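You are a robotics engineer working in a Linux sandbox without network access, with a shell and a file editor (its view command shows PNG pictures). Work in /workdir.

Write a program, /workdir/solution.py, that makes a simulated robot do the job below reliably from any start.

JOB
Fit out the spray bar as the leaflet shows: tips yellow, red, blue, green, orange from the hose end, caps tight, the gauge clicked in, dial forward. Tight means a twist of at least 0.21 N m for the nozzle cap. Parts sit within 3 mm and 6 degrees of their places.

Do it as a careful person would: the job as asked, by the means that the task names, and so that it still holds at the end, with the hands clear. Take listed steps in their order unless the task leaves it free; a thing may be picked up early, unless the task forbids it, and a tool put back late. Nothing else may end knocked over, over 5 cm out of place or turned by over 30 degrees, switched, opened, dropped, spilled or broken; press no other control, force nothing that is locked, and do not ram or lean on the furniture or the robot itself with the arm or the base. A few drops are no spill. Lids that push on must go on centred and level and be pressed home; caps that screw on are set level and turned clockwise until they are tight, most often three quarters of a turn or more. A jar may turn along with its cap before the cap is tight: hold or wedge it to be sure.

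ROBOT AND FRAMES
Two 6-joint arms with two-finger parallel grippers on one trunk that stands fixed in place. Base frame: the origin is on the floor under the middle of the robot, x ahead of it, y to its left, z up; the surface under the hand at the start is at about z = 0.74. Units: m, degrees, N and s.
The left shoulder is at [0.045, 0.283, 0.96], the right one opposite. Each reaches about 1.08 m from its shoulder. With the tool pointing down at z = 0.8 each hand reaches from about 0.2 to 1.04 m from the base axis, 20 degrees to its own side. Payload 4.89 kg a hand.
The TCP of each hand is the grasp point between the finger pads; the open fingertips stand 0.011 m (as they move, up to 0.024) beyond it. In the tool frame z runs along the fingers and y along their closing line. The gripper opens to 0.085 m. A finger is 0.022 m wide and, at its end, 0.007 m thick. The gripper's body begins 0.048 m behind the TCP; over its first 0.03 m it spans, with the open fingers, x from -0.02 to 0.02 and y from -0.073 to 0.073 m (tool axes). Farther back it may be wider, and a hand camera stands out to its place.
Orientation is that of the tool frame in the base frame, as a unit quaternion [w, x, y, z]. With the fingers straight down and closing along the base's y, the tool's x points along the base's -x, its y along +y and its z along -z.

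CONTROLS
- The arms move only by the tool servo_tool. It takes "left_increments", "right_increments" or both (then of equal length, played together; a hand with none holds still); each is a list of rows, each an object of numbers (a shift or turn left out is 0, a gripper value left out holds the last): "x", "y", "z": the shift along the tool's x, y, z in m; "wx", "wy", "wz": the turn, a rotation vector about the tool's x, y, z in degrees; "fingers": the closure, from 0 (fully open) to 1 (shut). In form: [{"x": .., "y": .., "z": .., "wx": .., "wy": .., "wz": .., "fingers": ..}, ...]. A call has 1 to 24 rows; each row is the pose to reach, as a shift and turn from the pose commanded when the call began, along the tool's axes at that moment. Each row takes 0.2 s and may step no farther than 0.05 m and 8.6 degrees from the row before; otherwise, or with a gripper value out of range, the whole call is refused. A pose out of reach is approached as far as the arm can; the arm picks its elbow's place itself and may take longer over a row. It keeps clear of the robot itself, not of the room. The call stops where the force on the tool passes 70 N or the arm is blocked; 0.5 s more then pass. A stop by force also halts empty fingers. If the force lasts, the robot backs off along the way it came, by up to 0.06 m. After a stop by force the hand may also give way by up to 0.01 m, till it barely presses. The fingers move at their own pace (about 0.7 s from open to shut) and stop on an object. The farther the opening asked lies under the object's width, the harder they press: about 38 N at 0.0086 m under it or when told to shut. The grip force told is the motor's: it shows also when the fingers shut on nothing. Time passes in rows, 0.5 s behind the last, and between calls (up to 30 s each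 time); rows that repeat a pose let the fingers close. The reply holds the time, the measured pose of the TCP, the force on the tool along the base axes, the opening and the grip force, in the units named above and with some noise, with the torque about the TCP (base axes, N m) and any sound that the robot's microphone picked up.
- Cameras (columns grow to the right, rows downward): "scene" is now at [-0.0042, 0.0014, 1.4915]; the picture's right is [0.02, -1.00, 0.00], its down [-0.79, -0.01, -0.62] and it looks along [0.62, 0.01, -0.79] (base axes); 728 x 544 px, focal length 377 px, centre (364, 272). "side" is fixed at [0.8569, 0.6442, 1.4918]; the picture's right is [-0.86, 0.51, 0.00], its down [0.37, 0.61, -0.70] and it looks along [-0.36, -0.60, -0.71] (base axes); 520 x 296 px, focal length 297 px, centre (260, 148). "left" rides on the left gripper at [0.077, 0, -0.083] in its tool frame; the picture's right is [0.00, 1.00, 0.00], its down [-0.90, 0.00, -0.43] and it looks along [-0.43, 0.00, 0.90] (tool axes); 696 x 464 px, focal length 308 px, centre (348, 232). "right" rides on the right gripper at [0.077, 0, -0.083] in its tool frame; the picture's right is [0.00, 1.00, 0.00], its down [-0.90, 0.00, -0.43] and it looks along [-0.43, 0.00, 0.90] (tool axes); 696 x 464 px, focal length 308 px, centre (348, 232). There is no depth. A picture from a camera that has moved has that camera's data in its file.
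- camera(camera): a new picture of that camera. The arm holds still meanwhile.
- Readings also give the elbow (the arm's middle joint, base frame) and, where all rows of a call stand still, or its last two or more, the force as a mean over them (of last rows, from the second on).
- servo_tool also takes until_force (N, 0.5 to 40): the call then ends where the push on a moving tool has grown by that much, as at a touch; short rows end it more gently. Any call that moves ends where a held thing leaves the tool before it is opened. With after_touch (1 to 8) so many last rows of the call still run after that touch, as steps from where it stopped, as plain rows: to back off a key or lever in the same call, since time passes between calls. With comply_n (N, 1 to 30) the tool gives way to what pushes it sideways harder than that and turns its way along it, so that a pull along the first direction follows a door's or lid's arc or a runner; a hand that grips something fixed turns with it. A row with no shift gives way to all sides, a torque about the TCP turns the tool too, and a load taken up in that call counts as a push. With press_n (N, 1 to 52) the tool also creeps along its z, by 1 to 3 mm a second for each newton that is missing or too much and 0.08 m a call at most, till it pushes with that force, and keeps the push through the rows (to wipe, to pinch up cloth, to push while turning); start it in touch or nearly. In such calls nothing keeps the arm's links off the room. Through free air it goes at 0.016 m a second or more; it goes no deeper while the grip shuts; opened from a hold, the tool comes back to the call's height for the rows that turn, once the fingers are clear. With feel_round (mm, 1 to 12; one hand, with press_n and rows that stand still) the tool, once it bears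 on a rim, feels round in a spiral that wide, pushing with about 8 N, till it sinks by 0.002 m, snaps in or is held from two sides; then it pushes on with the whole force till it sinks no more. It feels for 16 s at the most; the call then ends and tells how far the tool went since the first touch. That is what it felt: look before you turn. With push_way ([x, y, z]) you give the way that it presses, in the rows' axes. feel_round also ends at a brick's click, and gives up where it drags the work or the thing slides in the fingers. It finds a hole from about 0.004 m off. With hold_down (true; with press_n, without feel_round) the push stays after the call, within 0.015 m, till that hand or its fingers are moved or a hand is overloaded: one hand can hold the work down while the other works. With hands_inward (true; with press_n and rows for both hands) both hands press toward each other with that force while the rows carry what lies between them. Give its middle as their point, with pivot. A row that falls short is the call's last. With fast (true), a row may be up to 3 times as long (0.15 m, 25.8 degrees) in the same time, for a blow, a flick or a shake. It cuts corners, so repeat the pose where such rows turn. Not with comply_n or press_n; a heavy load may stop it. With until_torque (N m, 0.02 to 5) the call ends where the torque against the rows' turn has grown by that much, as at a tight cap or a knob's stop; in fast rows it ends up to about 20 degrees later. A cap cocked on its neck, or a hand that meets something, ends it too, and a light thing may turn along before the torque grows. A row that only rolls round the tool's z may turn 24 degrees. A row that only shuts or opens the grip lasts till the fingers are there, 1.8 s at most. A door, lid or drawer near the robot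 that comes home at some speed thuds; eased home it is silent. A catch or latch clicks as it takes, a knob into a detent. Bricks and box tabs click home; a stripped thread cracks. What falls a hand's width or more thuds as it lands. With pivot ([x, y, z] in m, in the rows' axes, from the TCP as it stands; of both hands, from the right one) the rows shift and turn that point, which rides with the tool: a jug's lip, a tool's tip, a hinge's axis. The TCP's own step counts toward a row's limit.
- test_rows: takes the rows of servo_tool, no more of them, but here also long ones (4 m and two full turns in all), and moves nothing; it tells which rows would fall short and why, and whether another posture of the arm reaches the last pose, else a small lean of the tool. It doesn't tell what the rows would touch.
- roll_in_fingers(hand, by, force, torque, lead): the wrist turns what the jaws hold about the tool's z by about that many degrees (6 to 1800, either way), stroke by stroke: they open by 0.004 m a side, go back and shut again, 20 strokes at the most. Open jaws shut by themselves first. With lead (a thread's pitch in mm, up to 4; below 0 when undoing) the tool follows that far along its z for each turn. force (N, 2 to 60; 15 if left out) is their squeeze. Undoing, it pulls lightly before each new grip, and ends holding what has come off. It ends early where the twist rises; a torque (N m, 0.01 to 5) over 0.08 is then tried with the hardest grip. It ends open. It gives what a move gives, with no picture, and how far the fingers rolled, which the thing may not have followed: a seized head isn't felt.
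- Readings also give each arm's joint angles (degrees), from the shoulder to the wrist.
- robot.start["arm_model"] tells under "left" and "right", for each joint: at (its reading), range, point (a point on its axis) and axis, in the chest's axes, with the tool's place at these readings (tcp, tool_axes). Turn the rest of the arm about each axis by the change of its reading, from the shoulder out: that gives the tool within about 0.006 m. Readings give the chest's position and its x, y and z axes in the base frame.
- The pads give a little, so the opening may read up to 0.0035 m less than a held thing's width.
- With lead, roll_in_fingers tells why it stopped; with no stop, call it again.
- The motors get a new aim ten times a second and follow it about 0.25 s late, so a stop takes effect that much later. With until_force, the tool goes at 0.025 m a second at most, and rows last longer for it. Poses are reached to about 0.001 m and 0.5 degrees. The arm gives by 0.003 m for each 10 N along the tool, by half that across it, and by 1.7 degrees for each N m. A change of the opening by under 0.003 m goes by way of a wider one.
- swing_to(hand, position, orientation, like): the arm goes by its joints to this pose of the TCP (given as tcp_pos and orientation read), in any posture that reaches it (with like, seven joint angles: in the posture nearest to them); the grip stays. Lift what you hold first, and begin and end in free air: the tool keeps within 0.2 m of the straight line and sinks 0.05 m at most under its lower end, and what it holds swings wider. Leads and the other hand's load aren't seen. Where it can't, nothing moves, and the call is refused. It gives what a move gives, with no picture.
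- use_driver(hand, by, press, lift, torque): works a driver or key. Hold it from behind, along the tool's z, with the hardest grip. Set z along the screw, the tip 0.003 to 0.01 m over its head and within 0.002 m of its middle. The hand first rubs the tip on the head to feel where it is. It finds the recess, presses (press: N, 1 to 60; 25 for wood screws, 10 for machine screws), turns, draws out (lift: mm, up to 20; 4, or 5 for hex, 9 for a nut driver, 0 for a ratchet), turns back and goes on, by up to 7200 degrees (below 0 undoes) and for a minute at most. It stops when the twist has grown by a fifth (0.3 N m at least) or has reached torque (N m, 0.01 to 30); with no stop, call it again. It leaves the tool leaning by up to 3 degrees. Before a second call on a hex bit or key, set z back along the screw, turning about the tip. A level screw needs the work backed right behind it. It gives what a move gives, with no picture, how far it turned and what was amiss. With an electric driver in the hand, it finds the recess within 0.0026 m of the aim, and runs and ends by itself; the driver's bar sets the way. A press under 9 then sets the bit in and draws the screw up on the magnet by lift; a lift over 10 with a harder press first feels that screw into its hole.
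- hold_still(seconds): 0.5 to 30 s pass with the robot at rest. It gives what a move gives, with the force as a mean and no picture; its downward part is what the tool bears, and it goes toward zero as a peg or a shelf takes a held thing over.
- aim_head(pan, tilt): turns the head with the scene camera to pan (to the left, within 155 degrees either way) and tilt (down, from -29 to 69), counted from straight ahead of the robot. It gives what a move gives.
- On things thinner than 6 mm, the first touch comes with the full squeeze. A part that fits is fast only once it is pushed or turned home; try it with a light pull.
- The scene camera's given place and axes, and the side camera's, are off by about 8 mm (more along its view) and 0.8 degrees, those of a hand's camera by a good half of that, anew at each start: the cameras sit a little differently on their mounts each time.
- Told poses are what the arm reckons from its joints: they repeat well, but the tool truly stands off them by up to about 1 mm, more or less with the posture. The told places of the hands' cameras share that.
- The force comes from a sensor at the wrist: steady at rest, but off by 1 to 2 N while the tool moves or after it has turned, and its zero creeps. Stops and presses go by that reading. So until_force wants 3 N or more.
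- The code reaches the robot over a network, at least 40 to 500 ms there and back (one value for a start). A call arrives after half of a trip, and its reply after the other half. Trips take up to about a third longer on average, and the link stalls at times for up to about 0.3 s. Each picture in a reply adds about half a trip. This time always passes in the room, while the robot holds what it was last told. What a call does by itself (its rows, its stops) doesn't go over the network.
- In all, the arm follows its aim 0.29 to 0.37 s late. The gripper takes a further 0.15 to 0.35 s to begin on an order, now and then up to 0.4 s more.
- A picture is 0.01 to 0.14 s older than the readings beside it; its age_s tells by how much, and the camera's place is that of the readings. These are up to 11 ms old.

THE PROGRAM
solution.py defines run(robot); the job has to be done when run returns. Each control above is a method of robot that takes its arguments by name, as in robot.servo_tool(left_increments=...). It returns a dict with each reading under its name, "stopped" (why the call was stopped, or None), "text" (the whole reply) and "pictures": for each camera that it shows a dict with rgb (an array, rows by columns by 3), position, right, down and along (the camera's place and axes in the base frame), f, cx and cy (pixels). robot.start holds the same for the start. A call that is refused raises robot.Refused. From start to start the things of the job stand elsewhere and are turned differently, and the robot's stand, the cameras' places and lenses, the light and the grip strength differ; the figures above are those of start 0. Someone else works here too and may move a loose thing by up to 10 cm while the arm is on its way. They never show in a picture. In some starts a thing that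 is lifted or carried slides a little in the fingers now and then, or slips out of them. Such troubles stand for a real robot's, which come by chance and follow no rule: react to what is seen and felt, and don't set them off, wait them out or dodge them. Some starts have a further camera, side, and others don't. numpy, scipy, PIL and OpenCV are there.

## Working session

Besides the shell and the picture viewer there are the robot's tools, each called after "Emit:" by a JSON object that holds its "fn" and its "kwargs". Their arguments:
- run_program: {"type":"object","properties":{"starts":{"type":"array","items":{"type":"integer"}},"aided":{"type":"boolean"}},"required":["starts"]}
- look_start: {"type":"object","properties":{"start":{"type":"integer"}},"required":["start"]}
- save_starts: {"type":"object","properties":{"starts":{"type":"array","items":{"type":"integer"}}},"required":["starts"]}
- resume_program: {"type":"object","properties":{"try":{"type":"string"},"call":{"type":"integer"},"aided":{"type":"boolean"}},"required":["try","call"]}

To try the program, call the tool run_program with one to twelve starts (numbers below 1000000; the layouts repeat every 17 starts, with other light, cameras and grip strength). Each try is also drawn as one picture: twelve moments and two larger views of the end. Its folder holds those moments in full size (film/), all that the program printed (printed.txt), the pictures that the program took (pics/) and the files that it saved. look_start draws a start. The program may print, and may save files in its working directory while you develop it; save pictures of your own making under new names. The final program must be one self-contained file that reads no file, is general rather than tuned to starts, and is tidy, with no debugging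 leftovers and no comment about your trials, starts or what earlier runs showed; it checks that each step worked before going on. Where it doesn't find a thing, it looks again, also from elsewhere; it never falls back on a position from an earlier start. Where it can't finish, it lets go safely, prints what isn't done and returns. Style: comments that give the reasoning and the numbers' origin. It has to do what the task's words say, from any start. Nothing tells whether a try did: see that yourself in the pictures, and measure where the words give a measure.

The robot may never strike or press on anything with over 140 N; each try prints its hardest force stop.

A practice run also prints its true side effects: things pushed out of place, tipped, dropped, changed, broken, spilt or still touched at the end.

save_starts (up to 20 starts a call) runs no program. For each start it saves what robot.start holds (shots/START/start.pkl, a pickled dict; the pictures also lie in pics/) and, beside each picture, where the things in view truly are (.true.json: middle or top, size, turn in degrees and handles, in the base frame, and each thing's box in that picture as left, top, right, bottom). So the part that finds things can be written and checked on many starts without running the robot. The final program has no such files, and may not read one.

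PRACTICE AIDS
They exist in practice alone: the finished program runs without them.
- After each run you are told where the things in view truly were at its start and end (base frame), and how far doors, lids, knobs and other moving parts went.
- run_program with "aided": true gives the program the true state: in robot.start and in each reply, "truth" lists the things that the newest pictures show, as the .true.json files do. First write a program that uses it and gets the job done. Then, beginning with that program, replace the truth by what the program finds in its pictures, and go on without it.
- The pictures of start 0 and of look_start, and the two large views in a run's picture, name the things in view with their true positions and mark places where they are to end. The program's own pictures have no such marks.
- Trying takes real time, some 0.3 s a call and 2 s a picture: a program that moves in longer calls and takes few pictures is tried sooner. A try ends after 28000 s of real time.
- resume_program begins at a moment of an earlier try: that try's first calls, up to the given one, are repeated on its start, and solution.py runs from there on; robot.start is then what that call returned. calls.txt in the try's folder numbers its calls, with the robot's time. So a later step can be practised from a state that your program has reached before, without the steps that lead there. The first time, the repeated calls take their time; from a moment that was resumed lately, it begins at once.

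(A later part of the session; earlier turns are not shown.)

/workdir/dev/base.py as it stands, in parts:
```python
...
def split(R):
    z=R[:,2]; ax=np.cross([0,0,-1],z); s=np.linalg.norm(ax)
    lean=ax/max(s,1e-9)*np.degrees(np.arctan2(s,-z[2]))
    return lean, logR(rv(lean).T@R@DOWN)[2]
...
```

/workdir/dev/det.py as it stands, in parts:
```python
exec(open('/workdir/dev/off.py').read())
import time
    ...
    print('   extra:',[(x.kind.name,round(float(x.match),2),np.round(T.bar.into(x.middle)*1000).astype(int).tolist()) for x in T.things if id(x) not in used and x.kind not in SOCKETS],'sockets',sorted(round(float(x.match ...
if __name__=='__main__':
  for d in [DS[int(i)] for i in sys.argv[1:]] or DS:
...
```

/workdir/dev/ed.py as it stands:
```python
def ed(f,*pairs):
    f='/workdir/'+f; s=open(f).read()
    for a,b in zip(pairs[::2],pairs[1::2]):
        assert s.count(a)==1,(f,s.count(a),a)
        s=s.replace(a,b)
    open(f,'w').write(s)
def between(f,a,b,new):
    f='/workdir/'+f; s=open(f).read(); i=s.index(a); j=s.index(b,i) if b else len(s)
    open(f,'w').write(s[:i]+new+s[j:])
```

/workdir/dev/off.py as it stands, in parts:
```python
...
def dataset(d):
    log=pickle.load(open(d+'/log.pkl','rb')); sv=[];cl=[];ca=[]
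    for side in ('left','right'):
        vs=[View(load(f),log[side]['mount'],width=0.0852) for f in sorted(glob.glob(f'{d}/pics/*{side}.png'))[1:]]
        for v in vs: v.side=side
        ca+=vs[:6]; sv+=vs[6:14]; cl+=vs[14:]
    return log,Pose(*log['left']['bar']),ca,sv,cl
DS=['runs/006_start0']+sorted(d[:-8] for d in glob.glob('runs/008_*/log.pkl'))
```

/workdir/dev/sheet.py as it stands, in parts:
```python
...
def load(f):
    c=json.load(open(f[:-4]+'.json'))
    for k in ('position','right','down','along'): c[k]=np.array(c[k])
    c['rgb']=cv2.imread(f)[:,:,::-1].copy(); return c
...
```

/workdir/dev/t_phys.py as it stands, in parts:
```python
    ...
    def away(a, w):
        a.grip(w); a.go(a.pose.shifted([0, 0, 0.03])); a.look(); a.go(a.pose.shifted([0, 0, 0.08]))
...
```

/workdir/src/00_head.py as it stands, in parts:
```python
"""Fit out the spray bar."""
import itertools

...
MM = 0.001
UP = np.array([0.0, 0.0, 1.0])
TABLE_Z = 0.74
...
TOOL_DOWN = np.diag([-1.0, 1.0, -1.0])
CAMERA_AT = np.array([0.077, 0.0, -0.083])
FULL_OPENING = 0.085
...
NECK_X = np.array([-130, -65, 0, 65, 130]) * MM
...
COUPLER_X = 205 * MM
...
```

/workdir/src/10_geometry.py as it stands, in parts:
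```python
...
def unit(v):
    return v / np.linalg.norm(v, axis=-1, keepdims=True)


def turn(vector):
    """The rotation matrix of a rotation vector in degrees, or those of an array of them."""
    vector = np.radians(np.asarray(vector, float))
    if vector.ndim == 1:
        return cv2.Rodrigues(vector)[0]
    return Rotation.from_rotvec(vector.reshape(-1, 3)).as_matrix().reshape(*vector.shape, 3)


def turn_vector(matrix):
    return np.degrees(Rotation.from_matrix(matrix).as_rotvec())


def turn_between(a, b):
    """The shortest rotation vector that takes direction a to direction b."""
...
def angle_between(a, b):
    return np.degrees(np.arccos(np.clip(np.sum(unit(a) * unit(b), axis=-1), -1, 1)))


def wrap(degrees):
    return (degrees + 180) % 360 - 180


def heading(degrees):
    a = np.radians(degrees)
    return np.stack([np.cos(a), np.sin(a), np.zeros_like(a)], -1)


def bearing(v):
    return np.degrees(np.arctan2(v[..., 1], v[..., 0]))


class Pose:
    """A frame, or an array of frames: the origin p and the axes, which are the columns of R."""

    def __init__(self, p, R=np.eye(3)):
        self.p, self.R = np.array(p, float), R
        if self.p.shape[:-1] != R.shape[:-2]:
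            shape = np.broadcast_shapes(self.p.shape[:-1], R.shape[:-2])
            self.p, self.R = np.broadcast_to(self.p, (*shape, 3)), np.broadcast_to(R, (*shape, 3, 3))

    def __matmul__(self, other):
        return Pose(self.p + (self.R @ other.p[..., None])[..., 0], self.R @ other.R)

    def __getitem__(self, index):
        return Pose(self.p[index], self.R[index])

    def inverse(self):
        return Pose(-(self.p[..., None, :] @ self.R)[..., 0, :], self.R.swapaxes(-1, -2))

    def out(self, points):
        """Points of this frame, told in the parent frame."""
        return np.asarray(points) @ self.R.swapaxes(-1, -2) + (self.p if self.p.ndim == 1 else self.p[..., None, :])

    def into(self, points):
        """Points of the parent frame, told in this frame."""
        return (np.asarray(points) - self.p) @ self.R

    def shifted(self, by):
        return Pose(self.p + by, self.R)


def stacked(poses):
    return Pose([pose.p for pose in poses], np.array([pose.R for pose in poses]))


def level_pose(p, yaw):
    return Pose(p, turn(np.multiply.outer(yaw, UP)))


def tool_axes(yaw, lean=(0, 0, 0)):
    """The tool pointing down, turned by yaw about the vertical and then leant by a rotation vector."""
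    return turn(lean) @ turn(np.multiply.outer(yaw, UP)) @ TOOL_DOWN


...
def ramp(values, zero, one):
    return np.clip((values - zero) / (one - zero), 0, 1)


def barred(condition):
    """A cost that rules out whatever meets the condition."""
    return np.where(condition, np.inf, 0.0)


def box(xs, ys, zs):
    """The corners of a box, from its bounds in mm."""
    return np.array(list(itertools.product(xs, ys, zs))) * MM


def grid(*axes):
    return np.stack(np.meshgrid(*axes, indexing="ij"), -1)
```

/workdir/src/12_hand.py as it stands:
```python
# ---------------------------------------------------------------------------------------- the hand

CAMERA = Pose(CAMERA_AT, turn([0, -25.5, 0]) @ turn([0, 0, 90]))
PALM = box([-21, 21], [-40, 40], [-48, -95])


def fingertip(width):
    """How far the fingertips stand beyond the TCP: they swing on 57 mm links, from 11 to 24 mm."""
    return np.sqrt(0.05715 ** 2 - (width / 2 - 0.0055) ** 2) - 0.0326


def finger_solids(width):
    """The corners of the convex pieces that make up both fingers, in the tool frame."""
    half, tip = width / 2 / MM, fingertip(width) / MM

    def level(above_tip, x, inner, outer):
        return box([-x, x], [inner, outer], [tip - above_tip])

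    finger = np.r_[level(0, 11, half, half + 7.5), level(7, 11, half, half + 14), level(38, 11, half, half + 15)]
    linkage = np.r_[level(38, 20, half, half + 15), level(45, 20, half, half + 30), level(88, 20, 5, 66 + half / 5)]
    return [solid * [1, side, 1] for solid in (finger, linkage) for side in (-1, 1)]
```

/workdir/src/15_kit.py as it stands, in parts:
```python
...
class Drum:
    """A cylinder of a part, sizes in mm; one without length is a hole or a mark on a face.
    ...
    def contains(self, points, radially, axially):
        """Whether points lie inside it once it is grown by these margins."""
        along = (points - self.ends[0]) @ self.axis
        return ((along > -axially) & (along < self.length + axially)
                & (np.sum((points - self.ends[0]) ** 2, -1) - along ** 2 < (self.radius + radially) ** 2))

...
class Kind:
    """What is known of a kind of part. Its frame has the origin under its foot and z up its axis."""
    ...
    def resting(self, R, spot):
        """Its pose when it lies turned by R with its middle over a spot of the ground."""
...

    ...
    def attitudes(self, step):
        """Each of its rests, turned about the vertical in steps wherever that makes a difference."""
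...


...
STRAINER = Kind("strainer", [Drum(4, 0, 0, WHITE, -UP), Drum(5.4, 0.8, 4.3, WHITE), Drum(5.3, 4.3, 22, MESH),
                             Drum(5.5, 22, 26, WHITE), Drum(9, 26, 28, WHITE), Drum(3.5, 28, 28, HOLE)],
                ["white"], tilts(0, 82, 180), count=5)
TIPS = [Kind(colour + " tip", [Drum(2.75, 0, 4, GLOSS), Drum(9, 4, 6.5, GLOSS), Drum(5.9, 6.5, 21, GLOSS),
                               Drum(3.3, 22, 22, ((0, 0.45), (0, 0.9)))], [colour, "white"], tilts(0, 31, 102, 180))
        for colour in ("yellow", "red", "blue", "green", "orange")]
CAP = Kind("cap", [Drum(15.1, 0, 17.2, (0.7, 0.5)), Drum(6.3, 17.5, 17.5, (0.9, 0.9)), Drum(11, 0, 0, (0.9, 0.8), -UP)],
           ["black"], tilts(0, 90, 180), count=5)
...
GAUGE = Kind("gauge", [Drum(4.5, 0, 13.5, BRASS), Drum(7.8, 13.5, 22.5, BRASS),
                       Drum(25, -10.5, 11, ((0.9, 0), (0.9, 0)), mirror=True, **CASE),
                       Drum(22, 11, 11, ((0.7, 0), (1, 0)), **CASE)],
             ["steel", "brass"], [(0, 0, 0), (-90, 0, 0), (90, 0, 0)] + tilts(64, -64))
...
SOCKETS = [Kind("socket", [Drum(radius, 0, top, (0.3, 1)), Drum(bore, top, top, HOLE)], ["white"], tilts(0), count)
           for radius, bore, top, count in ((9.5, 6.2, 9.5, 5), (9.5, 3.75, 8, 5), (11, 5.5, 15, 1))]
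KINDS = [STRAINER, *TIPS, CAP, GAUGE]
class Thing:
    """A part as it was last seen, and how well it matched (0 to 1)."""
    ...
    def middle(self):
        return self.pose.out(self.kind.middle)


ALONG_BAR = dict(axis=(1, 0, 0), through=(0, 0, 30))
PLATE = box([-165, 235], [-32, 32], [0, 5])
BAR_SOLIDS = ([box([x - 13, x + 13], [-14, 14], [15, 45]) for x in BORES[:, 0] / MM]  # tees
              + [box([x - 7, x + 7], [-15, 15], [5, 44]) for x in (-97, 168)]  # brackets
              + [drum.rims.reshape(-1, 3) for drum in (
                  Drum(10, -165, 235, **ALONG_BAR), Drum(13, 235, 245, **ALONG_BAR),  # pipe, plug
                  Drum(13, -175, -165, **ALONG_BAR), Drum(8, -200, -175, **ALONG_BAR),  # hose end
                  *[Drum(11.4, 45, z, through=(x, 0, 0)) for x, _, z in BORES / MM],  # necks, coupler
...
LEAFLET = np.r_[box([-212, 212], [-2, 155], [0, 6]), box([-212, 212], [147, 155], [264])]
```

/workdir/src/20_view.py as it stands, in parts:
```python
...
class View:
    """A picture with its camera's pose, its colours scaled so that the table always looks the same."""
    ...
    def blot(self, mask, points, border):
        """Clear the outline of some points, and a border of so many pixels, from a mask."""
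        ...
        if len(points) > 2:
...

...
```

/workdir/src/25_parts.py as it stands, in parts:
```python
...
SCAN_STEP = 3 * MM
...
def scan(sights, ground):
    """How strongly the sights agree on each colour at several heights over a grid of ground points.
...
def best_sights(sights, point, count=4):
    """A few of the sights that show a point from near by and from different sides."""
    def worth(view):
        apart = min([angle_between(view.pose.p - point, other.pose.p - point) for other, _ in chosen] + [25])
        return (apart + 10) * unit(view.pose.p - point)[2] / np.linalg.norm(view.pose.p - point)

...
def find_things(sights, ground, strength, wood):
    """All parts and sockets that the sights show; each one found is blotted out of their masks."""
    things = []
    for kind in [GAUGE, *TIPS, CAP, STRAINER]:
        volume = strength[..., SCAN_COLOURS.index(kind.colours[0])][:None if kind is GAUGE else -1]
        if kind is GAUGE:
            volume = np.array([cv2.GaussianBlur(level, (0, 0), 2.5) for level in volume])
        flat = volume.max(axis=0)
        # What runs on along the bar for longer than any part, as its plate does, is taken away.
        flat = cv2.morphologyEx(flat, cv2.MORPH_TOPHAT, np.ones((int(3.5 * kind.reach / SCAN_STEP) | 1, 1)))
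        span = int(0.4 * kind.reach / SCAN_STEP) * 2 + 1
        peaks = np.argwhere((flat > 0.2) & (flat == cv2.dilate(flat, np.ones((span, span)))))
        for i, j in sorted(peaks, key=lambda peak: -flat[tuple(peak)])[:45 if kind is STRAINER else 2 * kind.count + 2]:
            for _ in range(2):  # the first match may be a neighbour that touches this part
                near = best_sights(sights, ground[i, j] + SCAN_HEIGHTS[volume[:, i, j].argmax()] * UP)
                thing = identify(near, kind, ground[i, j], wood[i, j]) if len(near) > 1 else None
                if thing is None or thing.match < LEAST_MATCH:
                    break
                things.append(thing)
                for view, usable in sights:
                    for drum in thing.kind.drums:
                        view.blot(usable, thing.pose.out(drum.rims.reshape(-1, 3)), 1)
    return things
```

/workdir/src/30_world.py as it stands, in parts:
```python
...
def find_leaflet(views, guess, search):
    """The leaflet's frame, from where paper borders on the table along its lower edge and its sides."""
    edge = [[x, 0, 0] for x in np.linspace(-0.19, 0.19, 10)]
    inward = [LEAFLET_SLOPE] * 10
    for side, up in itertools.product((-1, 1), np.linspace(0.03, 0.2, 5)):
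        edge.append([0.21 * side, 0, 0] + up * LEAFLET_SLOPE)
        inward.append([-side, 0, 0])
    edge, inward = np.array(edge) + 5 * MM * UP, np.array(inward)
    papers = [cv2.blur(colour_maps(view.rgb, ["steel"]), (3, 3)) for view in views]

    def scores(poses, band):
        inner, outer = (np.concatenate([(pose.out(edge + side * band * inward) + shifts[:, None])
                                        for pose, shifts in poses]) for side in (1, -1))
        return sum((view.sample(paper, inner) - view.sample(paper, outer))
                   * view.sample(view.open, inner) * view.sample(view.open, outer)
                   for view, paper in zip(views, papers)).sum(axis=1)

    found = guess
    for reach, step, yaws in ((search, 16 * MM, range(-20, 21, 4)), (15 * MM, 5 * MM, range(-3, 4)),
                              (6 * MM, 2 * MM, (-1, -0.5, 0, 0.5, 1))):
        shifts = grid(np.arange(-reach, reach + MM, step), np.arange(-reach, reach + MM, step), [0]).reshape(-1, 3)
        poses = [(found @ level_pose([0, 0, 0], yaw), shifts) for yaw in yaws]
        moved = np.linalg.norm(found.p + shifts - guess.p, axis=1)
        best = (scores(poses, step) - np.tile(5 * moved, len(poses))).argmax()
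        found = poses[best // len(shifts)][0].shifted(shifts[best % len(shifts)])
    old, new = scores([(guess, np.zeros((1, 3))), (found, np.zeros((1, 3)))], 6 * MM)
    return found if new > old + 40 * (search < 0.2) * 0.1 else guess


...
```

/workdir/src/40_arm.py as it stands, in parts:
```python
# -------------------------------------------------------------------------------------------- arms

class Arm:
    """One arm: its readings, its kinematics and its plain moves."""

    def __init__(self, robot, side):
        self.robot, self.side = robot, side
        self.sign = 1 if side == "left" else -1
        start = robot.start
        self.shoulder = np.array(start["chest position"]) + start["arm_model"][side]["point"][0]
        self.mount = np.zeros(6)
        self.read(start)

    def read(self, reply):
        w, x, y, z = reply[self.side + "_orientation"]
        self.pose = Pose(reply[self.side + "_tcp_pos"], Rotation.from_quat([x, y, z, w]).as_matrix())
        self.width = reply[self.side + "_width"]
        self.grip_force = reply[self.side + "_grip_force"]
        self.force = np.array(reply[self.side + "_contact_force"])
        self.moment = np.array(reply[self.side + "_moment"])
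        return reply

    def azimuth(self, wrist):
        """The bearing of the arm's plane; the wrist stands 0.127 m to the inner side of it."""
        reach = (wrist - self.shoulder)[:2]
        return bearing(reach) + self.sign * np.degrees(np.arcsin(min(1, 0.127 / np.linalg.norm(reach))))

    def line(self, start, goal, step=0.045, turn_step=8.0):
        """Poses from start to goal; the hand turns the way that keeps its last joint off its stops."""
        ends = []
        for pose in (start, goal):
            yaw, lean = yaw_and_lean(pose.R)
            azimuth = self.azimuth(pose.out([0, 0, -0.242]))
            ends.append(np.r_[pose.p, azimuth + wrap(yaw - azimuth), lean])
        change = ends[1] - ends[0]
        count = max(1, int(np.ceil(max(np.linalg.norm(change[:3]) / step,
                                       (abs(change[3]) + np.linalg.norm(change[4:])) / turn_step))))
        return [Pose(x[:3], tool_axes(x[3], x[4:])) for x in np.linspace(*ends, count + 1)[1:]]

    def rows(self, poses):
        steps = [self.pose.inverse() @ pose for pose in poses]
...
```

View /workdir/start0/pics/000_scene.png

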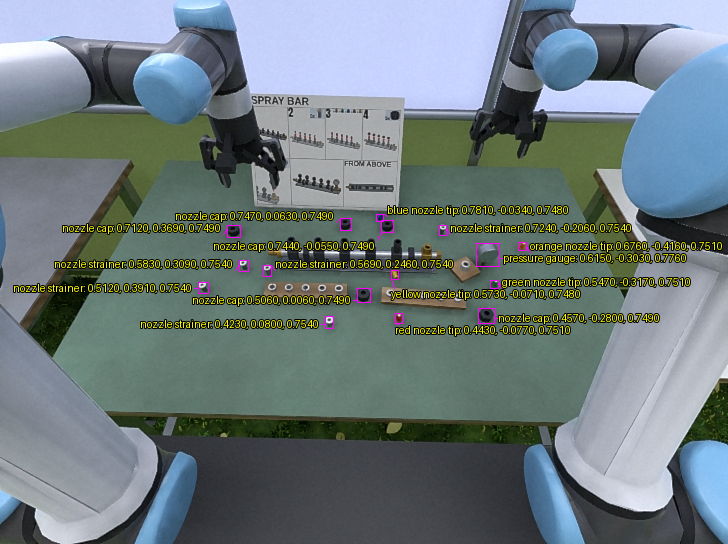

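```bash
cd /workdir; cat > /tmp/e.py <<'E'
exec(open('/workdir/dev/ed.py').read())
open('/workdir/src/12_hand.py','w').write('''# ---------------------------------------------------------------------------------------- the hand

CAMERA = Pose(CAMERA_AT, turn([0, -25.5, 0]) @ turn([0, 0, 90]))
PALM = box([-21, 21], [-40, 40], [-48, -95])
# The palm, the gripper's body, the camera on its bracket and the plug box opposite to it.
HAND_SOLIDS = [PALM, box([-38, 38], [-38, 38], [-95, -190]), box([20, 90], [-22, 22], [-73, -117]),
               box([-55, -33], [-22, 22], [-83, -120])]


def fingertip(width):
    """How far the fingertips stand beyond the TCP: they swing on 57 mm links, from 11 to 24 mm."""
    return np.sqrt(0.05715 ** 2 - (width / 2 - 0.0055) ** 2) - 0.0326


def finger_solids(width):
    """The corners of the fingers' ends, of their shanks and of two pieces of their links, in the tool frame."""
    half, tip = width / 2 / MM, fingertip(width) / MM

    def piece(x, *levels):
        corners = [box([-x, x], [inner, outer], [tip - above_tip]) for above_tip, inner, outer in levels]
        return np.stack(corners, axis=1).reshape(8, 3)

    levels = [(0, half, half + 7.5), (7, half, half + 14), (38, half, half + 15), (45, half, half + 30),
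              (88, 5, 66 + half / 5)]
    return [piece(x, *levels[i:i + 2]) * [1, side, 1] for i, x in enumerate((11, 11, 20, 20)) for side in (-1, 1)]


def skin(solids, spacing):
    """Points all over the faces of some solids, whose corners are in the order of a box's."""
    points = []
    for corners in solids:
        block = corners.reshape(2, 2, 2, 3)
        for axis in range(3):
            first, last = block.take(0, axis), block.take(-1, axis)
            block = np.linspace(first, last, int(np.linalg.norm(last - first, axis=-1).max() / spacing) + 2, axis=axis)
        outside = np.ones(block.shape[:3], bool)
        outside[1:-1, 1:-1, 1:-1] = False
        points.append(block[outside])
    return np.concatenate(points)


@functools.cache
def hand_skins(width):
    """Points on the fingers, which go close to things, and on the rest of the hand, which keeps away."""
    solids = finger_solids(width)
    return skin(solids[:4], 4.5 * MM), skin(solids[4:] + HAND_SOLIDS, 18 * MM)
''')
ed('src/00_head.py','import itertools','import functools\nimport itertools')
s=open('/workdir/src/15_kit.py').read()
s+='''

class Place:
    """Where a part goes on the bar, with heights in mm.

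    They tell where the part's foot is when it is home, and the highest rim on which it can catch before that.
    The landmark is what shows there beforehand, and the place beneath it is the one to be filled first.
    """

    def __init__(self, kind, name, x, home, rim, landmark=None, beneath=None):
        self.kind, self.name, self.beneath = kind, f"the {kind.name} {name}", beneath
        self.home, self.depth = Pose([x, 0, home * MM]), (rim - home) * MM
        self.landmark = Thing(beneath.kind, beneath.home) if beneath else Thing(landmark, Pose([x, 0, rim * MM]))


NECK = Kind("neck", [Drum(10, -4, 0), Drum(6.3, 0, 0)], [], [])
COUPLER = Kind("coupler", [Drum(11.4, -4, 0), Drum(6.2, 0, 0)], [], [])
# In the leaflet's order. A cap counts as home where it meets its thread, 6 mm above where it is tight.
PLACES = [Place(STRAINER, f"in neck {i + 1}", x, 56, 81, NECK) for i, x in enumerate(NECK_X)]
PLACES += [Place(TIPS[i], f"on neck {i + 1}", x, 80, 84, beneath=PLACES[i]) for i, x in enumerate(NECK_X)]
PLACES += [Place(CAP, f"on neck {i + 1}", x, 79.7, 102, beneath=PLACES[5 + i]) for i, x in enumerate(NECK_X)]
PLACES += [Place(GAUGE, "in the coupler", COUPLER_X, 52, 66, COUPLER)]
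'''
open('/workdir/src/15_kit.py','w').write(s)
between('src/30_world.py',"    old, new = scores([(guess",None,'''    # A glimpse of a corner isn't enough to move it: four more points of its edge must be explained.
    old, new = scores([(guess, np.zeros((1, 3))), (found, np.zeros((1, 3)))], 6 * MM)
    return found if new > old + 4 else guess


class Table:
    """The bar and the places filled on it, the leaflet, the wooden holders and the loose parts, as last seen."""

    def __init__(self, bar):
        self.bar, self.leaflet, self.things, self.filled = bar, bar @ Pose([0, 0.2, 0]), [], []
        self.ground = bar.out(grid(np.arange(-0.59, 0.69, SCAN_STEP), np.arange(-0.375, 0.375, SCAN_STEP), [0]))[:, :, 0]
        self.wood = np.zeros(self.ground.shape[:2], np.uint8)

    def fixed_solids(self):
        return ([self.bar.out(solid) for solid in BAR_SOLIDS]
                + [solid for place in self.filled for solid in Thing(place.kind, self.bar @ place.home).solids()])

    def holds(self, points, margin=0.005):
        """Whether points lie over the table's top, which measures 1.3 by 0.8 m round the bar."""
        local = self.bar.into(points)
        return (np.abs(local[..., 0] - 0.05) < 0.65 - margin) & (np.abs(local[..., 1]) < 0.39 - margin)

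    def holders(self):
        """Where the ground is covered by wood, sockets included."""
        return cv2.morphologyEx(self.wood, cv2.MORPH_CLOSE, disc(5))

    def loose(self, kind):
        """The loose parts of a kind; if more were seen than there can be, those that matched best."""
        wanted = sum(place.kind is kind and place not in self.filled for place in PLACES)
        return sorted((thing for thing in self.things if thing.kind is kind), key=lambda thing: -thing.match)[:wanted]

    def sights(self, views):
        sights = [(view, view.open.copy()) for view in views]
        for view, usable in sights:
            for solid in self.fixed_solids() + [self.leaflet.out(LEAFLET)]:
                view.blot(usable, solid, 2)
        return sights

    def update(self, views, centre=None, radius=np.inf):
        """Replace what is known round a centre, or everywhere, by what the views show of it."""
        def inside(points):
            return apart(points, self.bar.p if centre is None else centre) < radius

        self.leaflet = find_leaflet(views, self.leaflet, 0.3 if centre is None else 0.11)
        rows, columns = np.nonzero(inside(self.ground))
        if not len(rows):
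            return
        window = np.s_[max(rows.min() - 8, 0):rows.max() + 9, max(columns.min() - 8, 0):columns.max() + 9]
        ground, sights = self.ground[window], self.sights(views)
        unseen = [thing for thing in self.things
                  if not inside(thing.middle) or len(best_sights(sights, thing.middle)) < 2]
        strength, witnesses = scan(sights, ground)
        seen = inside(ground) & (witnesses[1] > 1.8)
        self.wood[window][seen] = cv2.morphologyEx((strength[1, ..., 0] > 0.6).astype(np.uint8), cv2.MORPH_OPEN,
                                                   np.ones((3, 3)))[seen]
        found = [thing for thing in find_things(sights, ground, strength, self.holders()[window])
                 if self.holds(thing.middle)]
        self.things = found + [thing for thing in unseen
                               if all(np.linalg.norm(thing.middle - new.middle) > 9 * MM for new in found)]


class Relief:
    """The height of all that is on the table but one thing, on a grid of 1 mm in the base frame."""

    CORNER, CELLS = np.array([0.1, -1.0]), (1100, 2000)

    def __init__(self, table, without=None):
        self.table, floor = table, table.bar.p[2]
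        heights = np.full(self.CELLS, floor, np.float32)
        heights[self.cells(table.ground[table.holders() > 0])] = floor + 12 * MM
        heights = cv2.dilate(heights, disc(2))
        solids = table.fixed_solids() + [table.bar.out(PLATE)]
        solids += [solid for thing in table.things if thing is not without for solid in thing.solids()]
        # The leaflet, a light card, is drawn as a staircase that stands 8 mm proud of it.
        solids += [table.leaflet.out(box([-220, 220], [y - 8, 165], [14 + 1.73 * y])) for y in range(0, 151, 5)]
        for solid in sorted(solids, key=lambda points: points[:, 2].max()):
            outline = cv2.convexHull(np.stack(self.cells(solid)[::-1], axis=-1))
            cv2.fillConvexPoly(heights, outline, float(max(solid[:, 2].max(), floor)))
        self.grown = {}  # the heights, spread sideways by so many mm
        for before, margin in itertools.pairwise((0, 1, 3, 6, 11)):
            heights = self.grown[margin] = cv2.dilate(heights, disc(margin - before))
        self.grown[70] = np.kron(cv2.dilate(heights[5::10, 5::10], disc(6)), np.ones((10, 10), np.float32))

    def cells(self, points):
        index = np.clip((points[..., :2] - self.CORNER) / MM + 0.5, 0, np.array(self.CELLS) - 1).astype(np.int32)
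        return index[..., 0], index[..., 1]

    def headroom(self, points, margin):
        """How far the lowest of some points is above whatever lies within a margin (mm) beside it."""
        return (points[..., 2] - self.grown[margin][self.cells(points)]).min(axis=-1)

    def crowding(self, tool, width, joints):
        """The cost of how near the hand, at one or several poses, and the wrist's joints come to things."""
        fingers, rest = (tool.out(points) for points in hand_skins(round(width, 3)))
        cost = barred((self.headroom(fingers, 1) < 0.7 * MM) | (self.headroom(rest, 6) < 6 * MM)
                      | (self.headroom(joints, 70) < 68 * MM))  # the joints' housings are 58 mm in radius
        for points, margin, price in ((fingers, 3, 1.8), (fingers, 6, 0.8), (fingers, 11, 0.4), (rest, 11, 1.0)):
            cost = cost + price * (self.headroom(points, margin) < 0)
        return cost

    def free_spot(self, near, allowed):
        """A spot of the bare table with up to 9 cm of room round it, and close to a point if there is a choice."""
        ground = self.table.ground
        bare = (self.grown[3][self.cells(ground)] < ground[..., 2] + 3 * MM) & self.table.holds(ground, 0.05)
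        room = cv2.distanceTransform(bare.astype(np.uint8), cv2.DIST_L2, 5) * SCAN_STEP
        cost = 0.1 * apart(ground, near) - np.minimum(room, 0.09) + barred(~allowed(ground))
        return np.r_[ground.reshape(-1, 3)[cost.argmin(), :2], self.table.bar.p[2]]
''')
ed('src/15_kit.py','''        return self.pose.out(self.kind.middle)
''','''        return self.pose.out(self.kind.middle)

    def solids(self):
        return [self.pose.out(drum.rims.reshape(-1, 3)) for drum in self.kind.drums]
''')
ed('src/25_parts.py','''                    for drum in thing.kind.drums:
                        view.blot(usable, thing.pose.out(drum.rims.reshape(-1, 3)), 1)''','''                    for solid in thing.solids():
                        view.blot(usable, solid, 1)''',
'''        apart = min([angle''','''        spread = min([angle''','(apart + 10)','(spread + 10)')
ed('src/10_geometry.py','''class Pose:''','''def apart(a, b):
    """The distance between points as seen from above."""
    return np.linalg.norm((a - b)[..., :2], axis=-1)


class Pose:''','''def grid(*axes):''','''def disc(radius):
    steps = np.arange(-radius, radius + 1)
    return (np.hypot(steps, steps[:, None]) < radius + 0.5).astype(np.uint8)


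def grid(*axes):''')
open('/workdir/src/40_arm.py','w').write('''# -------------------------------------------------------------------------------------------- arms

class Setback(Exception):
    """A step has not gone as it should."""


# The arm's links as its model gives them: upper arm, forearm, the wrist's two offsets, wrist to TCP.
UPPER_ARM, FOREARM, WRIST_ASIDE, WRIST_ON, HAND_LENGTH = 0.425, 0.392, 0.127, 0.1, 0.242
ROW_SHIFT, ROW_TURN = 0.045, 8.0  # a little under what one row may step


class Arm:
    """One arm: its readings, its kinematics and its moves.

    The wrist is mostly in the posture in which it starts. To point the tool level and forward it is flipped
    to its other posture, because a joint would otherwise hang 0.1 m under the tool and meet the table.
    """

    def __init__(self, robot, side):
        self.robot, self.side, self.sign = robot, side, 1 if side == "left" else -1
        self.base = np.array(robot.start["chest position"]) + robot.start["arm_model"][side]["point"][0]
        self.mount, self.bar = np.zeros(6), None  # the camera's mount, and the bar as this arm reckons
        self.offsets = []  # of the tool as the pictures tell it from the tool as the readings tell it
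        self.read(robot.start)

    def read(self, reply):
        w, x, y, z = reply[self.side + "_orientation"]
        self.reading = Pose(reply[self.side + "_tcp_pos"], Rotation.from_quat([x, y, z, w]).as_matrix())
        self.width = reply[self.side + "_width"]
        self.flipped = reply[self.side + "_joint angles"][5] < 0
        return reply

    @property
    def pose(self):
        return self.reading.shifted(np.median(self.offsets, axis=0) if self.offsets else 0)

    def posture(self, tool, flipped=False):
        """For one or several poses of the tool: a cost of the posture, the last joint's angle, the wrist's joints."""
        along = tool.R[..., 2]
        last = tool.p - HAND_LENGTH * along
        aside = np.degrees(np.arcsin(np.minimum(1, WRIST_ASIDE / apart(last, self.base))))
        out = heading(bearing(last - self.base) + self.sign * aside)
        left = np.cross(UP, out)
        link = unit(np.cross(along, left) + 1e-9) * (-1 if flipped else 1)
        middle = last - WRIST_ON * link
        first = middle + self.sign * WRIST_ASIDE * left
        far, high = np.sum((first - self.base) * out, -1), first[..., 2] - self.base[2]
        elbow = np.arccos(np.clip((far ** 2 + high ** 2 - UPPER_ARM ** 2 - FOREARM ** 2) / (2 * UPPER_ARM * FOREARM), -1, 1))
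        shoulder = np.arctan2(far, high) - np.arctan2(FOREARM * np.sin(elbow), UPPER_ARM + FOREARM * np.cos(elbow))
        nod = np.degrees(shoulder + elbow + np.arctan2(link[..., 2], np.sum(link * out, -1)))
        roll = np.degrees(np.arctan2(np.sum(link * tool.R[..., 1], -1), -np.sum(link * tool.R[..., 0], -1)))
        # The joints keep some degrees inside their ranges, and the elbow and the wrist off their dead points.
        cost = barred((np.abs(np.degrees(elbow) - 86) > 68) | (far < 0.1) | (np.abs(wrap(nod - 103)) > 152)
                      | (np.abs(angle_between(along, left) - 90) > 68) | (np.abs(roll) > 167))
        return (cost + 0.3 * (roll / 180) ** 2 + ramp(np.degrees(elbow), 45, 15), roll,
                np.stack([first, middle, last], axis=-2))

    def reaches(self, points):
        """Whether the tool, pointing down, reaches points of the table with ease."""
        return np.abs(apart(points, self.base) - 0.6) < 0.2

    def within_reach(self, tool):
        """A pose, drawn in or pushed out from the arm's base as little as will bring it within reach."""
        steps = np.array(sorted(np.arange(-0.9, 0.3, 0.005), key=abs))
        tried = tool.shifted(np.outer(steps, heading(bearing(tool.p - self.base))))
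        return tried[np.isfinite(self.posture(tried, self.flipped)[0]).argmax()]

    def rolled(self, tool, roll):
        """One or several poses, turned about the tool's z so that the last joint has a given angle."""
        return tool @ level_pose([0, 0, 0], roll - self.posture(tool, self.flipped)[1])

    def line(self, start, goal, step=ROW_SHIFT):
        """Poses a row apart along a straight line, with the last joint turning evenly within its range."""
        ends = [np.r_[tool.p, turn_between(-UP, tool.R[:, 2]), self.posture(tool, self.flipped)[1]]
                for tool in (start, goal)]
        for count in itertools.count(int(np.linalg.norm(goal.p - start.p) / step) + 1):
            x = np.linspace(*ends, count + 1)
            poses = self.rolled(Pose(x[:, :3], tool_axes(0, x[:, 3:6])), x[:, 6])
            if np.linalg.norm(turn_vector((poses[:-1].inverse() @ poses[1:]).R), axis=1).max() <= ROW_TURN:
                return poses[1:]

    def servo(self, rows, **options):
        reply = self.read(self.robot.servo_tool(**{self.side + "_increments": rows}, **options))
        if reply["stopped"] or reply.get("heard"): log("   servo", reply["stopped"], reply.get("heard"), self.pose.p, reply[self.side + "_contact_force"])  #DEV
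        return reply

    def go(self, goal, step=ROW_SHIFT, **options):
        """Move along a straight line till the goal or a stop; returns the last reply."""
        for _ in range(12):
            steps = self.pose.inverse() @ self.line(self.pose, goal, step)
            rows = [dict(zip(("x", "y", "z", "wx", "wy", "wz"), row))
                    for row in np.c_[steps.p, turn_vector(steps.R)].tolist()]
            reply = self.servo(rows[:22], **options)  # 22 rows turn by less than the half turn that a row can tell
            if reply["stopped"] or len(rows) <= 22:
                break
        return reply

    def move(self, goal, within=4 * MM):
        """Move through free air, and correct the move if it ends off the goal."""
        for _ in range(3):
            stopped = self.go(goal)["stopped"]
            if stopped:
                raise Setback(f"the {self.side} arm was stopped: {stopped}")
            if np.abs(self.pose.p - goal.p).max() < within:
                break
        if np.linalg.norm(self.pose.p - goal.p) > 8 * MM:
            raise Setback(f"the {self.side} arm fell short of a pose")

    def settle(self, goal):
        self.move(goal, 0.65 * MM)  # the arm comes to rest on a grid of 1 mm

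    def travel(self, goal, relief, load=np.zeros((0, 3))):
        """Move up, across and down, high enough for the hand and the points of its load to clear everything."""
        body = np.concatenate([*hand_skins(round(self.width, 3)), load])
        lower, upper = sorted((self.pose.p[2], goal.p[2]))
        for height in np.arange(lower, max(upper, TABLE_Z + 0.4) + 0.02, 0.015):
            ends = [self.within_reach(tool.shifted(max(0, height - tool.p[2]) * UP)) for tool in (self.pose, goal)]
            across = self.line(*ends, 15 * MM)
            if (relief.headroom(np.r_[ends[0].out(body)[None], across.out(body)], 11).min() > 12 * MM
                    and relief.headroom(self.posture(across, self.flipped)[2], 70).min() > 75 * MM
                    and across.out(body)[..., 2].min() > TABLE_Z + 0.085):  # over any part that may have been moved
                break
        else:
            raise Setback(f"the {self.side} arm has no free way")
        for tool in ends:
            if apart(self.pose.p, goal.p) + np.abs(self.pose.R - goal.R).max() > 0.012:
                if np.linalg.norm(tool.p - self.pose.p) + np.abs(tool.R - self.pose.R).max() > 0.003:
                    self.move(tool)
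        if np.linalg.norm(goal.p - self.pose.p) > 3 * MM:
            self.move(goal)

    def flip(self, flipped, relief, load=np.zeros((0, 3))):
        """Bring the wrist into one of its two postures, in free air on the arm's own side."""
        stations = [Pose([0.55, 0.3 * self.sign, 1.0], TOOL_DOWN),
                    Pose([0.66, 0.3 * self.sign, 1.03], tool_axes(180, [0, -90, 0]))]
        if flipped != self.flipped:
            self.travel(stations[self.flipped], relief, load)
            x, y, z, w = Rotation.from_matrix(stations[flipped].R).as_quat().tolist()
            self.read(self.robot.swing_to(hand=self.side, position=stations[flipped].p.tolist(), orientation=[w, x, y, z],
                                          like=[0, 0, 0, 110, 30, -90, 0] if flipped else [0, 0, 0, 110, 110, 90, 0]))
            if flipped != self.flipped:
                raise Setback(f"the {self.side} wrist did not swing over")

    def grip(self, width):
        return self.servo([{"fingers": float(np.clip(1 - width / FULL_OPENING, 0, 1))}])

    def look(self):
        reply = self.robot.camera(camera=self.side)
        view = View(reply["pictures"][self.side], self.mount, self.width)
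        view.truth = reply.get("truth"); COUNT[0] += 1; view.n = COUNT[0]; LOG["views"][view.n] = (self.side, self.width)  #DEV
        self.offsets.append(view.tool.p - self.reading.p)
        return view
''')
open('/workdir/src/45_plan.py','w').write('''# ------------------------------------------------------------------------------------ choosing grips

class Grip:
    """A way to hold a part: the tool's pose in the part's frame, the point between the pads, the width there."""

    def __init__(self, kind, tool, point, width, cost):
        self.tool, self.point, self.width, self.cost = tool, point, width, cost
        span = min(2 * np.abs(tool.into(kind.hull)[:, 1]).max(), width + 7 * MM)
        self.openings = span + 10 * MM, span + 4.5 * MM  # a roomy one, and one for tight spots


@functools.cache
def grips_of(kind):
    """All ways to hold a kind of part, with costs that favour a deep hold in the middle of the pads."""
    # A pinch is told by its height on the part, the width there and the pads' depths past that point (mm),
    # by the turns that take the part's y to the closing line, and by its cost.
    across, lengthwise = [np.eye(3)], [turn([90, 0, 0]), turn([-90, 0, 0])]
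    if kind is GAUGE:
        pinches = [(47, 22, (10, 3), [np.eye(3), turn([0, 0, 180])], 0)]
        pinches += [(47, 50, (8, 5, 2), [turn([0, slant, 0]) @ turn([0, 0, side]) for side in (-90, 90)],
                     1.5 + abs(slant) / 30) for slant in range(-45, 46, 15)]
    elif kind is STRAINER:
        pinches = [(27, 18, (6, 4.5), across, 0), (12, 10.8, (5, 3.5), across, 0.5), (14, 28, (5, 3), lengthwise, 1)]
    elif kind is CAP:
        pinches = [(10, 30.6, (6.5, 4), across, 0), (8.7, 17.5, (8, 3), lengthwise, 1)]
    else:
        pinches = [(16, 11.8, (5.5, 4, 2.7), across, 0), (5.2, 18, (6, 4), across, 1.5), (11, 22, (5, 3), lengthwise, 2)]
    grips = []
    for height, width, depths, turns, cost in pinches:
        point, tip = height * MM * UP, fingertip(width * MM)
        pads = grid(np.linspace(-11, 11, 12), [-width / 2 - 0.5, width / 2 + 0.5], tip / MM - np.arange(0, 39, 2)) * MM
        pitches = [0] if turns is lengthwise else range(0, 360, 6)
        for R, pitch, (rank, depth), aside in itertools.product(turns, pitches, enumerate(depths), (0, -4, 4)):
            R = R @ turn([0, pitch, 0]) @ TOOL_DOWN
            tool = Pose(point - R @ [aside * MM, 0, tip - depth * MM], R)
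            if not any(drum.contains(tool.out(pads), 0, 1.5 * MM).any() for drum in kind.drums):
                grips.append(Grip(kind, tool, point, width * MM, cost + 0.4 * rank ** 2 + 0.3 * bool(aside)))
    return grips


class Stance:
    """How the hand stands to take a part or to let it go."""

    def __init__(self, cost, tool, opening, flipped, part):
        self.cost, self.tool, self.opening, self.flipped, self.part = cost, tool, opening, flipped, part
        closing = tool.R[:, 1]
        self.way_out = unit(UP - closing[2] * closing)  # as steep as it can be without brushing the part


class Stances:
    """The hand's stances for every grip of a kind of part at each of some poses of it."""

    def __init__(self, arm, kind, poses, costs, flipped=False, steepest_pinch=22):
        self.arm, self.poses, self.flipped, self.grips = arm, poses, flipped, grips_of(kind)
        self.tools = poses[None] @ stacked([grip.tool for grip in self.grips])[:, None]
        lean = angle_between(self.tools.R[..., 2], -UP)
        # A part that lies free would be knocked over or scooped by pads that close on a slope.
        slope = np.abs(angle_between(self.tools.R[..., 1], UP) - 90)
        self.costs = costs + 3 * (slope / steepest_pinch) ** 2 + barred(slope > steepest_pinch)
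        if flipped:
            self.costs += 2.5 + ((lean - 85) / 20) ** 2 + barred(np.abs(lean - 80) > 13)
        else:
            self.costs += (lean / 36) ** 2 + barred(lean > 65)
        able = np.isfinite(self.costs)
        for rise in (0, 0.06):
            self.costs[able] += arm.posture(self.tools[able].shifted(rise * UP), flipped)[0] / 2

    def best(self, index, relief):
        """The cheapest stance for one of the grips, counting what is in the way."""
        able = np.isfinite(self.costs[index])
        tools, openings = self.tools[index][able], self.grips[index].openings
        joints = self.arm.posture(tools, self.flipped)[2]
        costs = self.costs[index][able] + [relief.crowding(tools, opening, joints) + price
                                           for opening, price in zip(openings, (0, 0.7))]
        i, j = np.unravel_index(costs.argmin(), costs.shape)
        return Stance(costs[i, j], tools[j], openings[i], self.flipped, self.poses[able][j])


class Plan:
    """A grip with the stances in which a thing is taken and let go; the place is None if it is only set down."""

    def __init__(self, arm, grip, take, leave, place):
        self.arm, self.grip, self.take, self.leave, self.place = arm, grip, take, leave, place
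        self.cost = grip.cost + take.cost + leave.cost + (0 if place else 8)


def spun(kind, poses, costs):
    """Poses with their costs, each repeated for every spin about the part's axis that leaves the part alike."""
    spins = [level_pose([0, 0, 0], yaw) for yaw in (range(0, 360, 10) if kind.round else [0])]
    return stacked([pose @ spin for pose in poses for spin in spins]), np.repeat(costs, len(spins))


def cheapest_plan(arm, thing, relief, endings, place):
    """Obstacles only add to a cost, so grips are tried in the order of their costs without them."""
    takes = Stances(arm, thing.kind, *spun(thing.kind, [thing.pose], [0.0]))
    least = np.array([grip.cost for grip in takes.grips]) + takes.costs.min(axis=1) + (0 if place else 8)
    least = least + [leaves.costs.min(axis=1) for leaves in endings]
    best = None
    for ending, index in zip(*np.unravel_index(least.argsort(axis=None), least.shape)):
        if least[ending, index] >= (best.cost if best else np.inf):
            break
        take = takes.best(index, relief)
        if np.isfinite(take.cost):
            plan = Plan(arm, takes.grips[index], take, endings[ending].best(index, relief), place)
            if plan.cost < (best.cost if best else np.inf):
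                best = plan
    return best


def plan_fitting(arm, thing, place, relief):
    # A strainer is held by its flange, which ends flush with the neck, so it is let go a little high.
    drops = np.array([5.5, 8, 11, 14] if thing.kind is STRAINER else [0])
    goals = spun(thing.kind, [(arm.bar @ place.home).shifted(drop * MM * UP) for drop in drops], (drops / 11) ** 2)
    return cheapest_plan(arm, thing, relief,
                         [Stances(arm, thing.kind, *goals, flipped, 50) for flipped in (False, True)], place)


def plan_setting_down(arm, thing, spot, relief):
    """A plan to bring a thing to a free spot, upright if that can be done and else on its side or back."""
    kind, poses, costs = thing.kind, [], []
    for R in kind.attitudes(90):
        upright = R[2, 2] > 0.99
        if upright or abs(R[2, 2]) < 0.3 and R[2, 1] < 0.5:
            poses.append(kind.resting(R, spot))
            costs.append(0.0 if upright else 4.0)
    return cheapest_plan(arm, thing, relief, [Stances(arm, kind, *spun(kind, poses, costs))], None)
''')
open('/workdir/src/05_dev.py','w').write('''import pickle, time  #DEV
np.set_printoptions(suppress=True, linewidth=200, precision=4)  #DEV
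COUNT = [0]; LOG = {"views": {}, "ev": []}  #DEV
def log(*a): print(*a, file=open("log.txt", "a"))  #DEV
''')
E
python3 /tmp/e.py
cat > dev/plan.py <<'E'
exec(open('/workdir/dev/off.py').read())
import os,time
def fake(d):
    class R: start=pickle.load(open('shots/0/start.pkl','rb'))
    lg=pickle.load(open(d+'/log.pkl','rb'))
    arms=[Arm(R,s) for s in ('left','right')]
    for a in arms: a.bar=Pose(*lg['left']['bar'])
    f='/tmp/tab_'+d.split('/')[1]+'.pkl'
    T=Table(arms[0].bar)
    if not os.path.exists(f):
        lg,bar,ca,sv,cl=dataset(d); T.update(ca+sv)
        pickle.dump(((T.leaflet.p,T.leaflet.R),T.wood,[((KINDS+SOCKETS).index(t.kind),t.pose.p,t.pose.R,t.match) for t in T.things]),open(f,'wb'))
    l,T.wood,th=pickle.load(open(f,'rb')); T.leaflet=Pose(*l); T.things=[Thing((KINDS+SOCKETS)[k],Pose(p,R_),m) for k,p,R_,m in th]
    return arms,T
def desc(p):
    if p is None: return 'NONE'
    g=p.grip; q=g.tool.into(g.point)
    return f"{p.arm.side[0]} c{p.cost:.1f} w{g.width*1000:.0f} o{q[0]*1000:.0f} d{(fingertip(g.width)-q[2])*1000:.1f} take c{p.take.cost:.1f} lean{angle_between(p.take.tool.R[:,2],-UP):.0f} op{p.take.opening*1000:.0f} leave c{p.leave.cost:.1f} lean{angle_between(p.leave.tool.R[:,2],-UP):.0f}{' FLIP'*p.leave.flipped} z{p.leave.part.p[2]:.3f} T{angle_between(p.leave.part.R[:,2],UP):.0f}"
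if __name__=='__main__':
  for d in [DS[int(i)] for i in sys.argv[1:]] or DS:
    arms,T=fake(d); print(d); t0=time.time()
    for place in PLACES:
        th=min(T.loose(place.kind),key=lambda t:T.bar.into(t.middle)[0]); t1=time.time()
        rel=Relief(T,th); ps=[plan_fitting(a,th,place,rel) for a in arms]; ps=[p for p in ps if p]
        p=min(ps,key=lambda p:p.cost) if ps else None
        if p is None or p.cost>1.3: print('  ',place.name,np.round(T.bar.into(th.middle)*1000),f'T{angle_between(th.pose.R[:,2],UP):.0f}',desc(p),f'{time.time()-t1:.1f}s')
        if p is None or p.cost>8:
            spot=rel.free_spot(T.bar.out(place.home.p),lambda g:arms[0].reaches(g)&arms[1].reaches(g))
            for a in arms: print('       down',np.round(T.bar.into(spot)*1000),desc(plan_setting_down(a,th,spot,rel)),f'{time.time()-t1:.1f}s')
        T.things.remove(th); T.filled.append(place)
    print('  ',round(time.time()-t0,1))
E
(OMP_NUM_THREADS=1 python3 dev/plan.py 0 1 2 3 4 > /tmp/o1 2>&1 &  OMP_NUM_THREADS=1 python3 dev/plan.py 5 6 7 8 9 10 > /tmp/o2 2>&1; wait); cat /tmp/o1 /tmp/o2
```

```text
runs/006_start0
   the yellow tip on neck 1 [127. -41.   8.] T102 r c5.0 w12 o-4 d2.7 take c0.5 lean12 op28 leave c2.6 lean90 FLIP z0.820 T0 0.3s
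   the blue tip on neck 3 [ 88. 164.   8.] T102 NONE 0.3s
       down [   1. -213.    0.] l c14.2 w18 o-4 d6.0 take c0.4 lean0 op28 leave c4.0 lean0 z0.750 T102 0.5s
       down [   1. -213.    0.] r c14.2 w18 o-4 d6.0 take c0.4 lean0 op28 leave c4.0 lean0 z0.750 T102 0.7s
   the gauge in the coupler [358.   3.  36.] T0 r c1.8 w50 o0 d8.0 take c0.0 lean0 op60 leave c0.3 lean0 z0.792 T0 1.4s
   6.3
runs/008_start10
   the strainer in neck 2 [-158.  -63.    7.] T82 NONE 0.5s
       down [  25. -225.    0.] NONE 1.1s
       down [  25. -225.    0.] NONE 1.6s
   the gauge in the coupler [153. 128.  36.] T0 r c1.6 w50 o0 d8.0 take c0.1 lean0 op60 leave c0.0 lean0 z0.792 T0 0.1s
   4.9
runs/008_start11
   the yellow tip on neck 1 [-10. -66.  11.] T180 NONE 0.1s
       down [ -86. -216.    0.] NONE 1.2s
       down [ -86. -216.    0.] r c19.3 w18 o-4 d4.0 take c2.2 lean18 op23 leave c6.9 lean60 z0.750 T102 2.0s
   the gauge in the coupler [ 391. -118.   36.] T0 r c1.6 w50 o0 d8.0 take c0.1 lean0 op60 leave c0.0 lean0 z0.792 T0 0.1s
   6.6
runs/008_start13
   the blue tip on neck 3 [108.  66.   8.] T102 r c4.8 w12 o-4 d2.7 take c0.3 lean12 op28 leave c2.6 lean90 FLIP z0.819 T0 0.2s
   the gauge in the coupler [209. 128.  36.] T0 r c1.5 w50 o0 d8.0 take c0.0 lean0 op60 leave c0.0 lean0 z0.791 T0 0.1s
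   3.6
runs/008_start16
   the strainer in neck 4 [ 20. -29.  19.] T0 r c1.7 w18 o-4 d6.0 take c0.7 lean18 op28 leave c0.8 lean18 z0.803 T0 1.8s
   the gauge in the coupler [320.  50.  36.] T0 r c1.6 w50 o0 d8.0 take c0.1 lean0 op60 leave c0.0 lean0 z0.791 T0 0.1s
   4.6
runs/008_start19
   the gauge in the coupler [119.  48.  14.] T90 l c13.3 w50 o4 d8.0 take c5.0 lean11 op62 leave c5.1 lean86 FLIP z0.792 T0 2.3s
       down [ 349. -141.    0.] l c20.3 w50 o4 d8.0 take c5.0 lean11 op62 leave c4.0 lean6 z0.751 T90 3.4s
       down [ 349. -141.    0.] r c20.3 w50 o-0 d5.0 take c4.6 lean23 op62 leave c4.3 lean18 z0.751 T90 4.4s
   8.4
runs/008_start21
   the strainer in neck 4 [ 3. 61.  7.] T82 l c3.4 w18 o-4 d6.0 take c0.3 lean8 op28 leave c2.8 lean90 FLIP z0.802 T0 0.3s
   the strainer in neck 5 [ 20. -67.   7.] T82 l c7.9 w11 o4 d5.0 take c1.2 lean4 op28 leave c5.9 lean78 FLIP z0.802 T0 0.8s
   the gauge in the coupler [154. 134.  36.] T0 r c1.8 w50 o0 d8.0 take c0.3 lean6 op60 leave c0.0 lean6 z0.792 T0 0.1s
   4.8
runs/008_start3
   the strainer in neck 4 [103.  76.   7.] T82 r c3.4 w18 o-4 d6.0 take c0.3 lean8 op28 leave c2.8 lean90 FLIP z0.801 T0 0.4s
   the gauge in the coupler [423.  80.  36.] T0 r c1.6 w50 o0 d8.0 take c0.1 lean0 op60 leave c0.0 lean0 z0.791 T0 0.1s
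   4.8
runs/008_start5
   the gauge in the coupler [328. -72.  36.] T0 r c1.5 w50 o0 d8.0 take c0.0 lean0 op60 leave c0.0 lean0 z0.791 T0 0.1s
   3.8
runs/008_start8
   the blue tip on neck 3 [ 135. -211.    8.] T102 r c4.8 w12 o-4 d2.7 take c0.3 lean12 op28 leave c2.6 lean90 FLIP z0.819 T0 0.1s
   the green tip on neck 4 [ 79. -28.  16.] T0 r c2.0 w12 o-4 d4.0 take c0.8 lean24 op28 leave c0.4 lean24 z0.819 T0 1.3s
   the gauge in the coupler [369.  96.  36.] T0 r c1.6 w50 o0 d8.0 take c0.1 lean0 op60 leave c0.0 lean0 z0.791 T0 0.1s
   5.2
runs/008_start9
   the gauge in the coupler [191. 112.  36.] T0 r c1.5 w50 o0 d8.0 take c0.0 lean0 op60 leave c0.0 lean0 z0.791 T0 0.1s
   3.9
```

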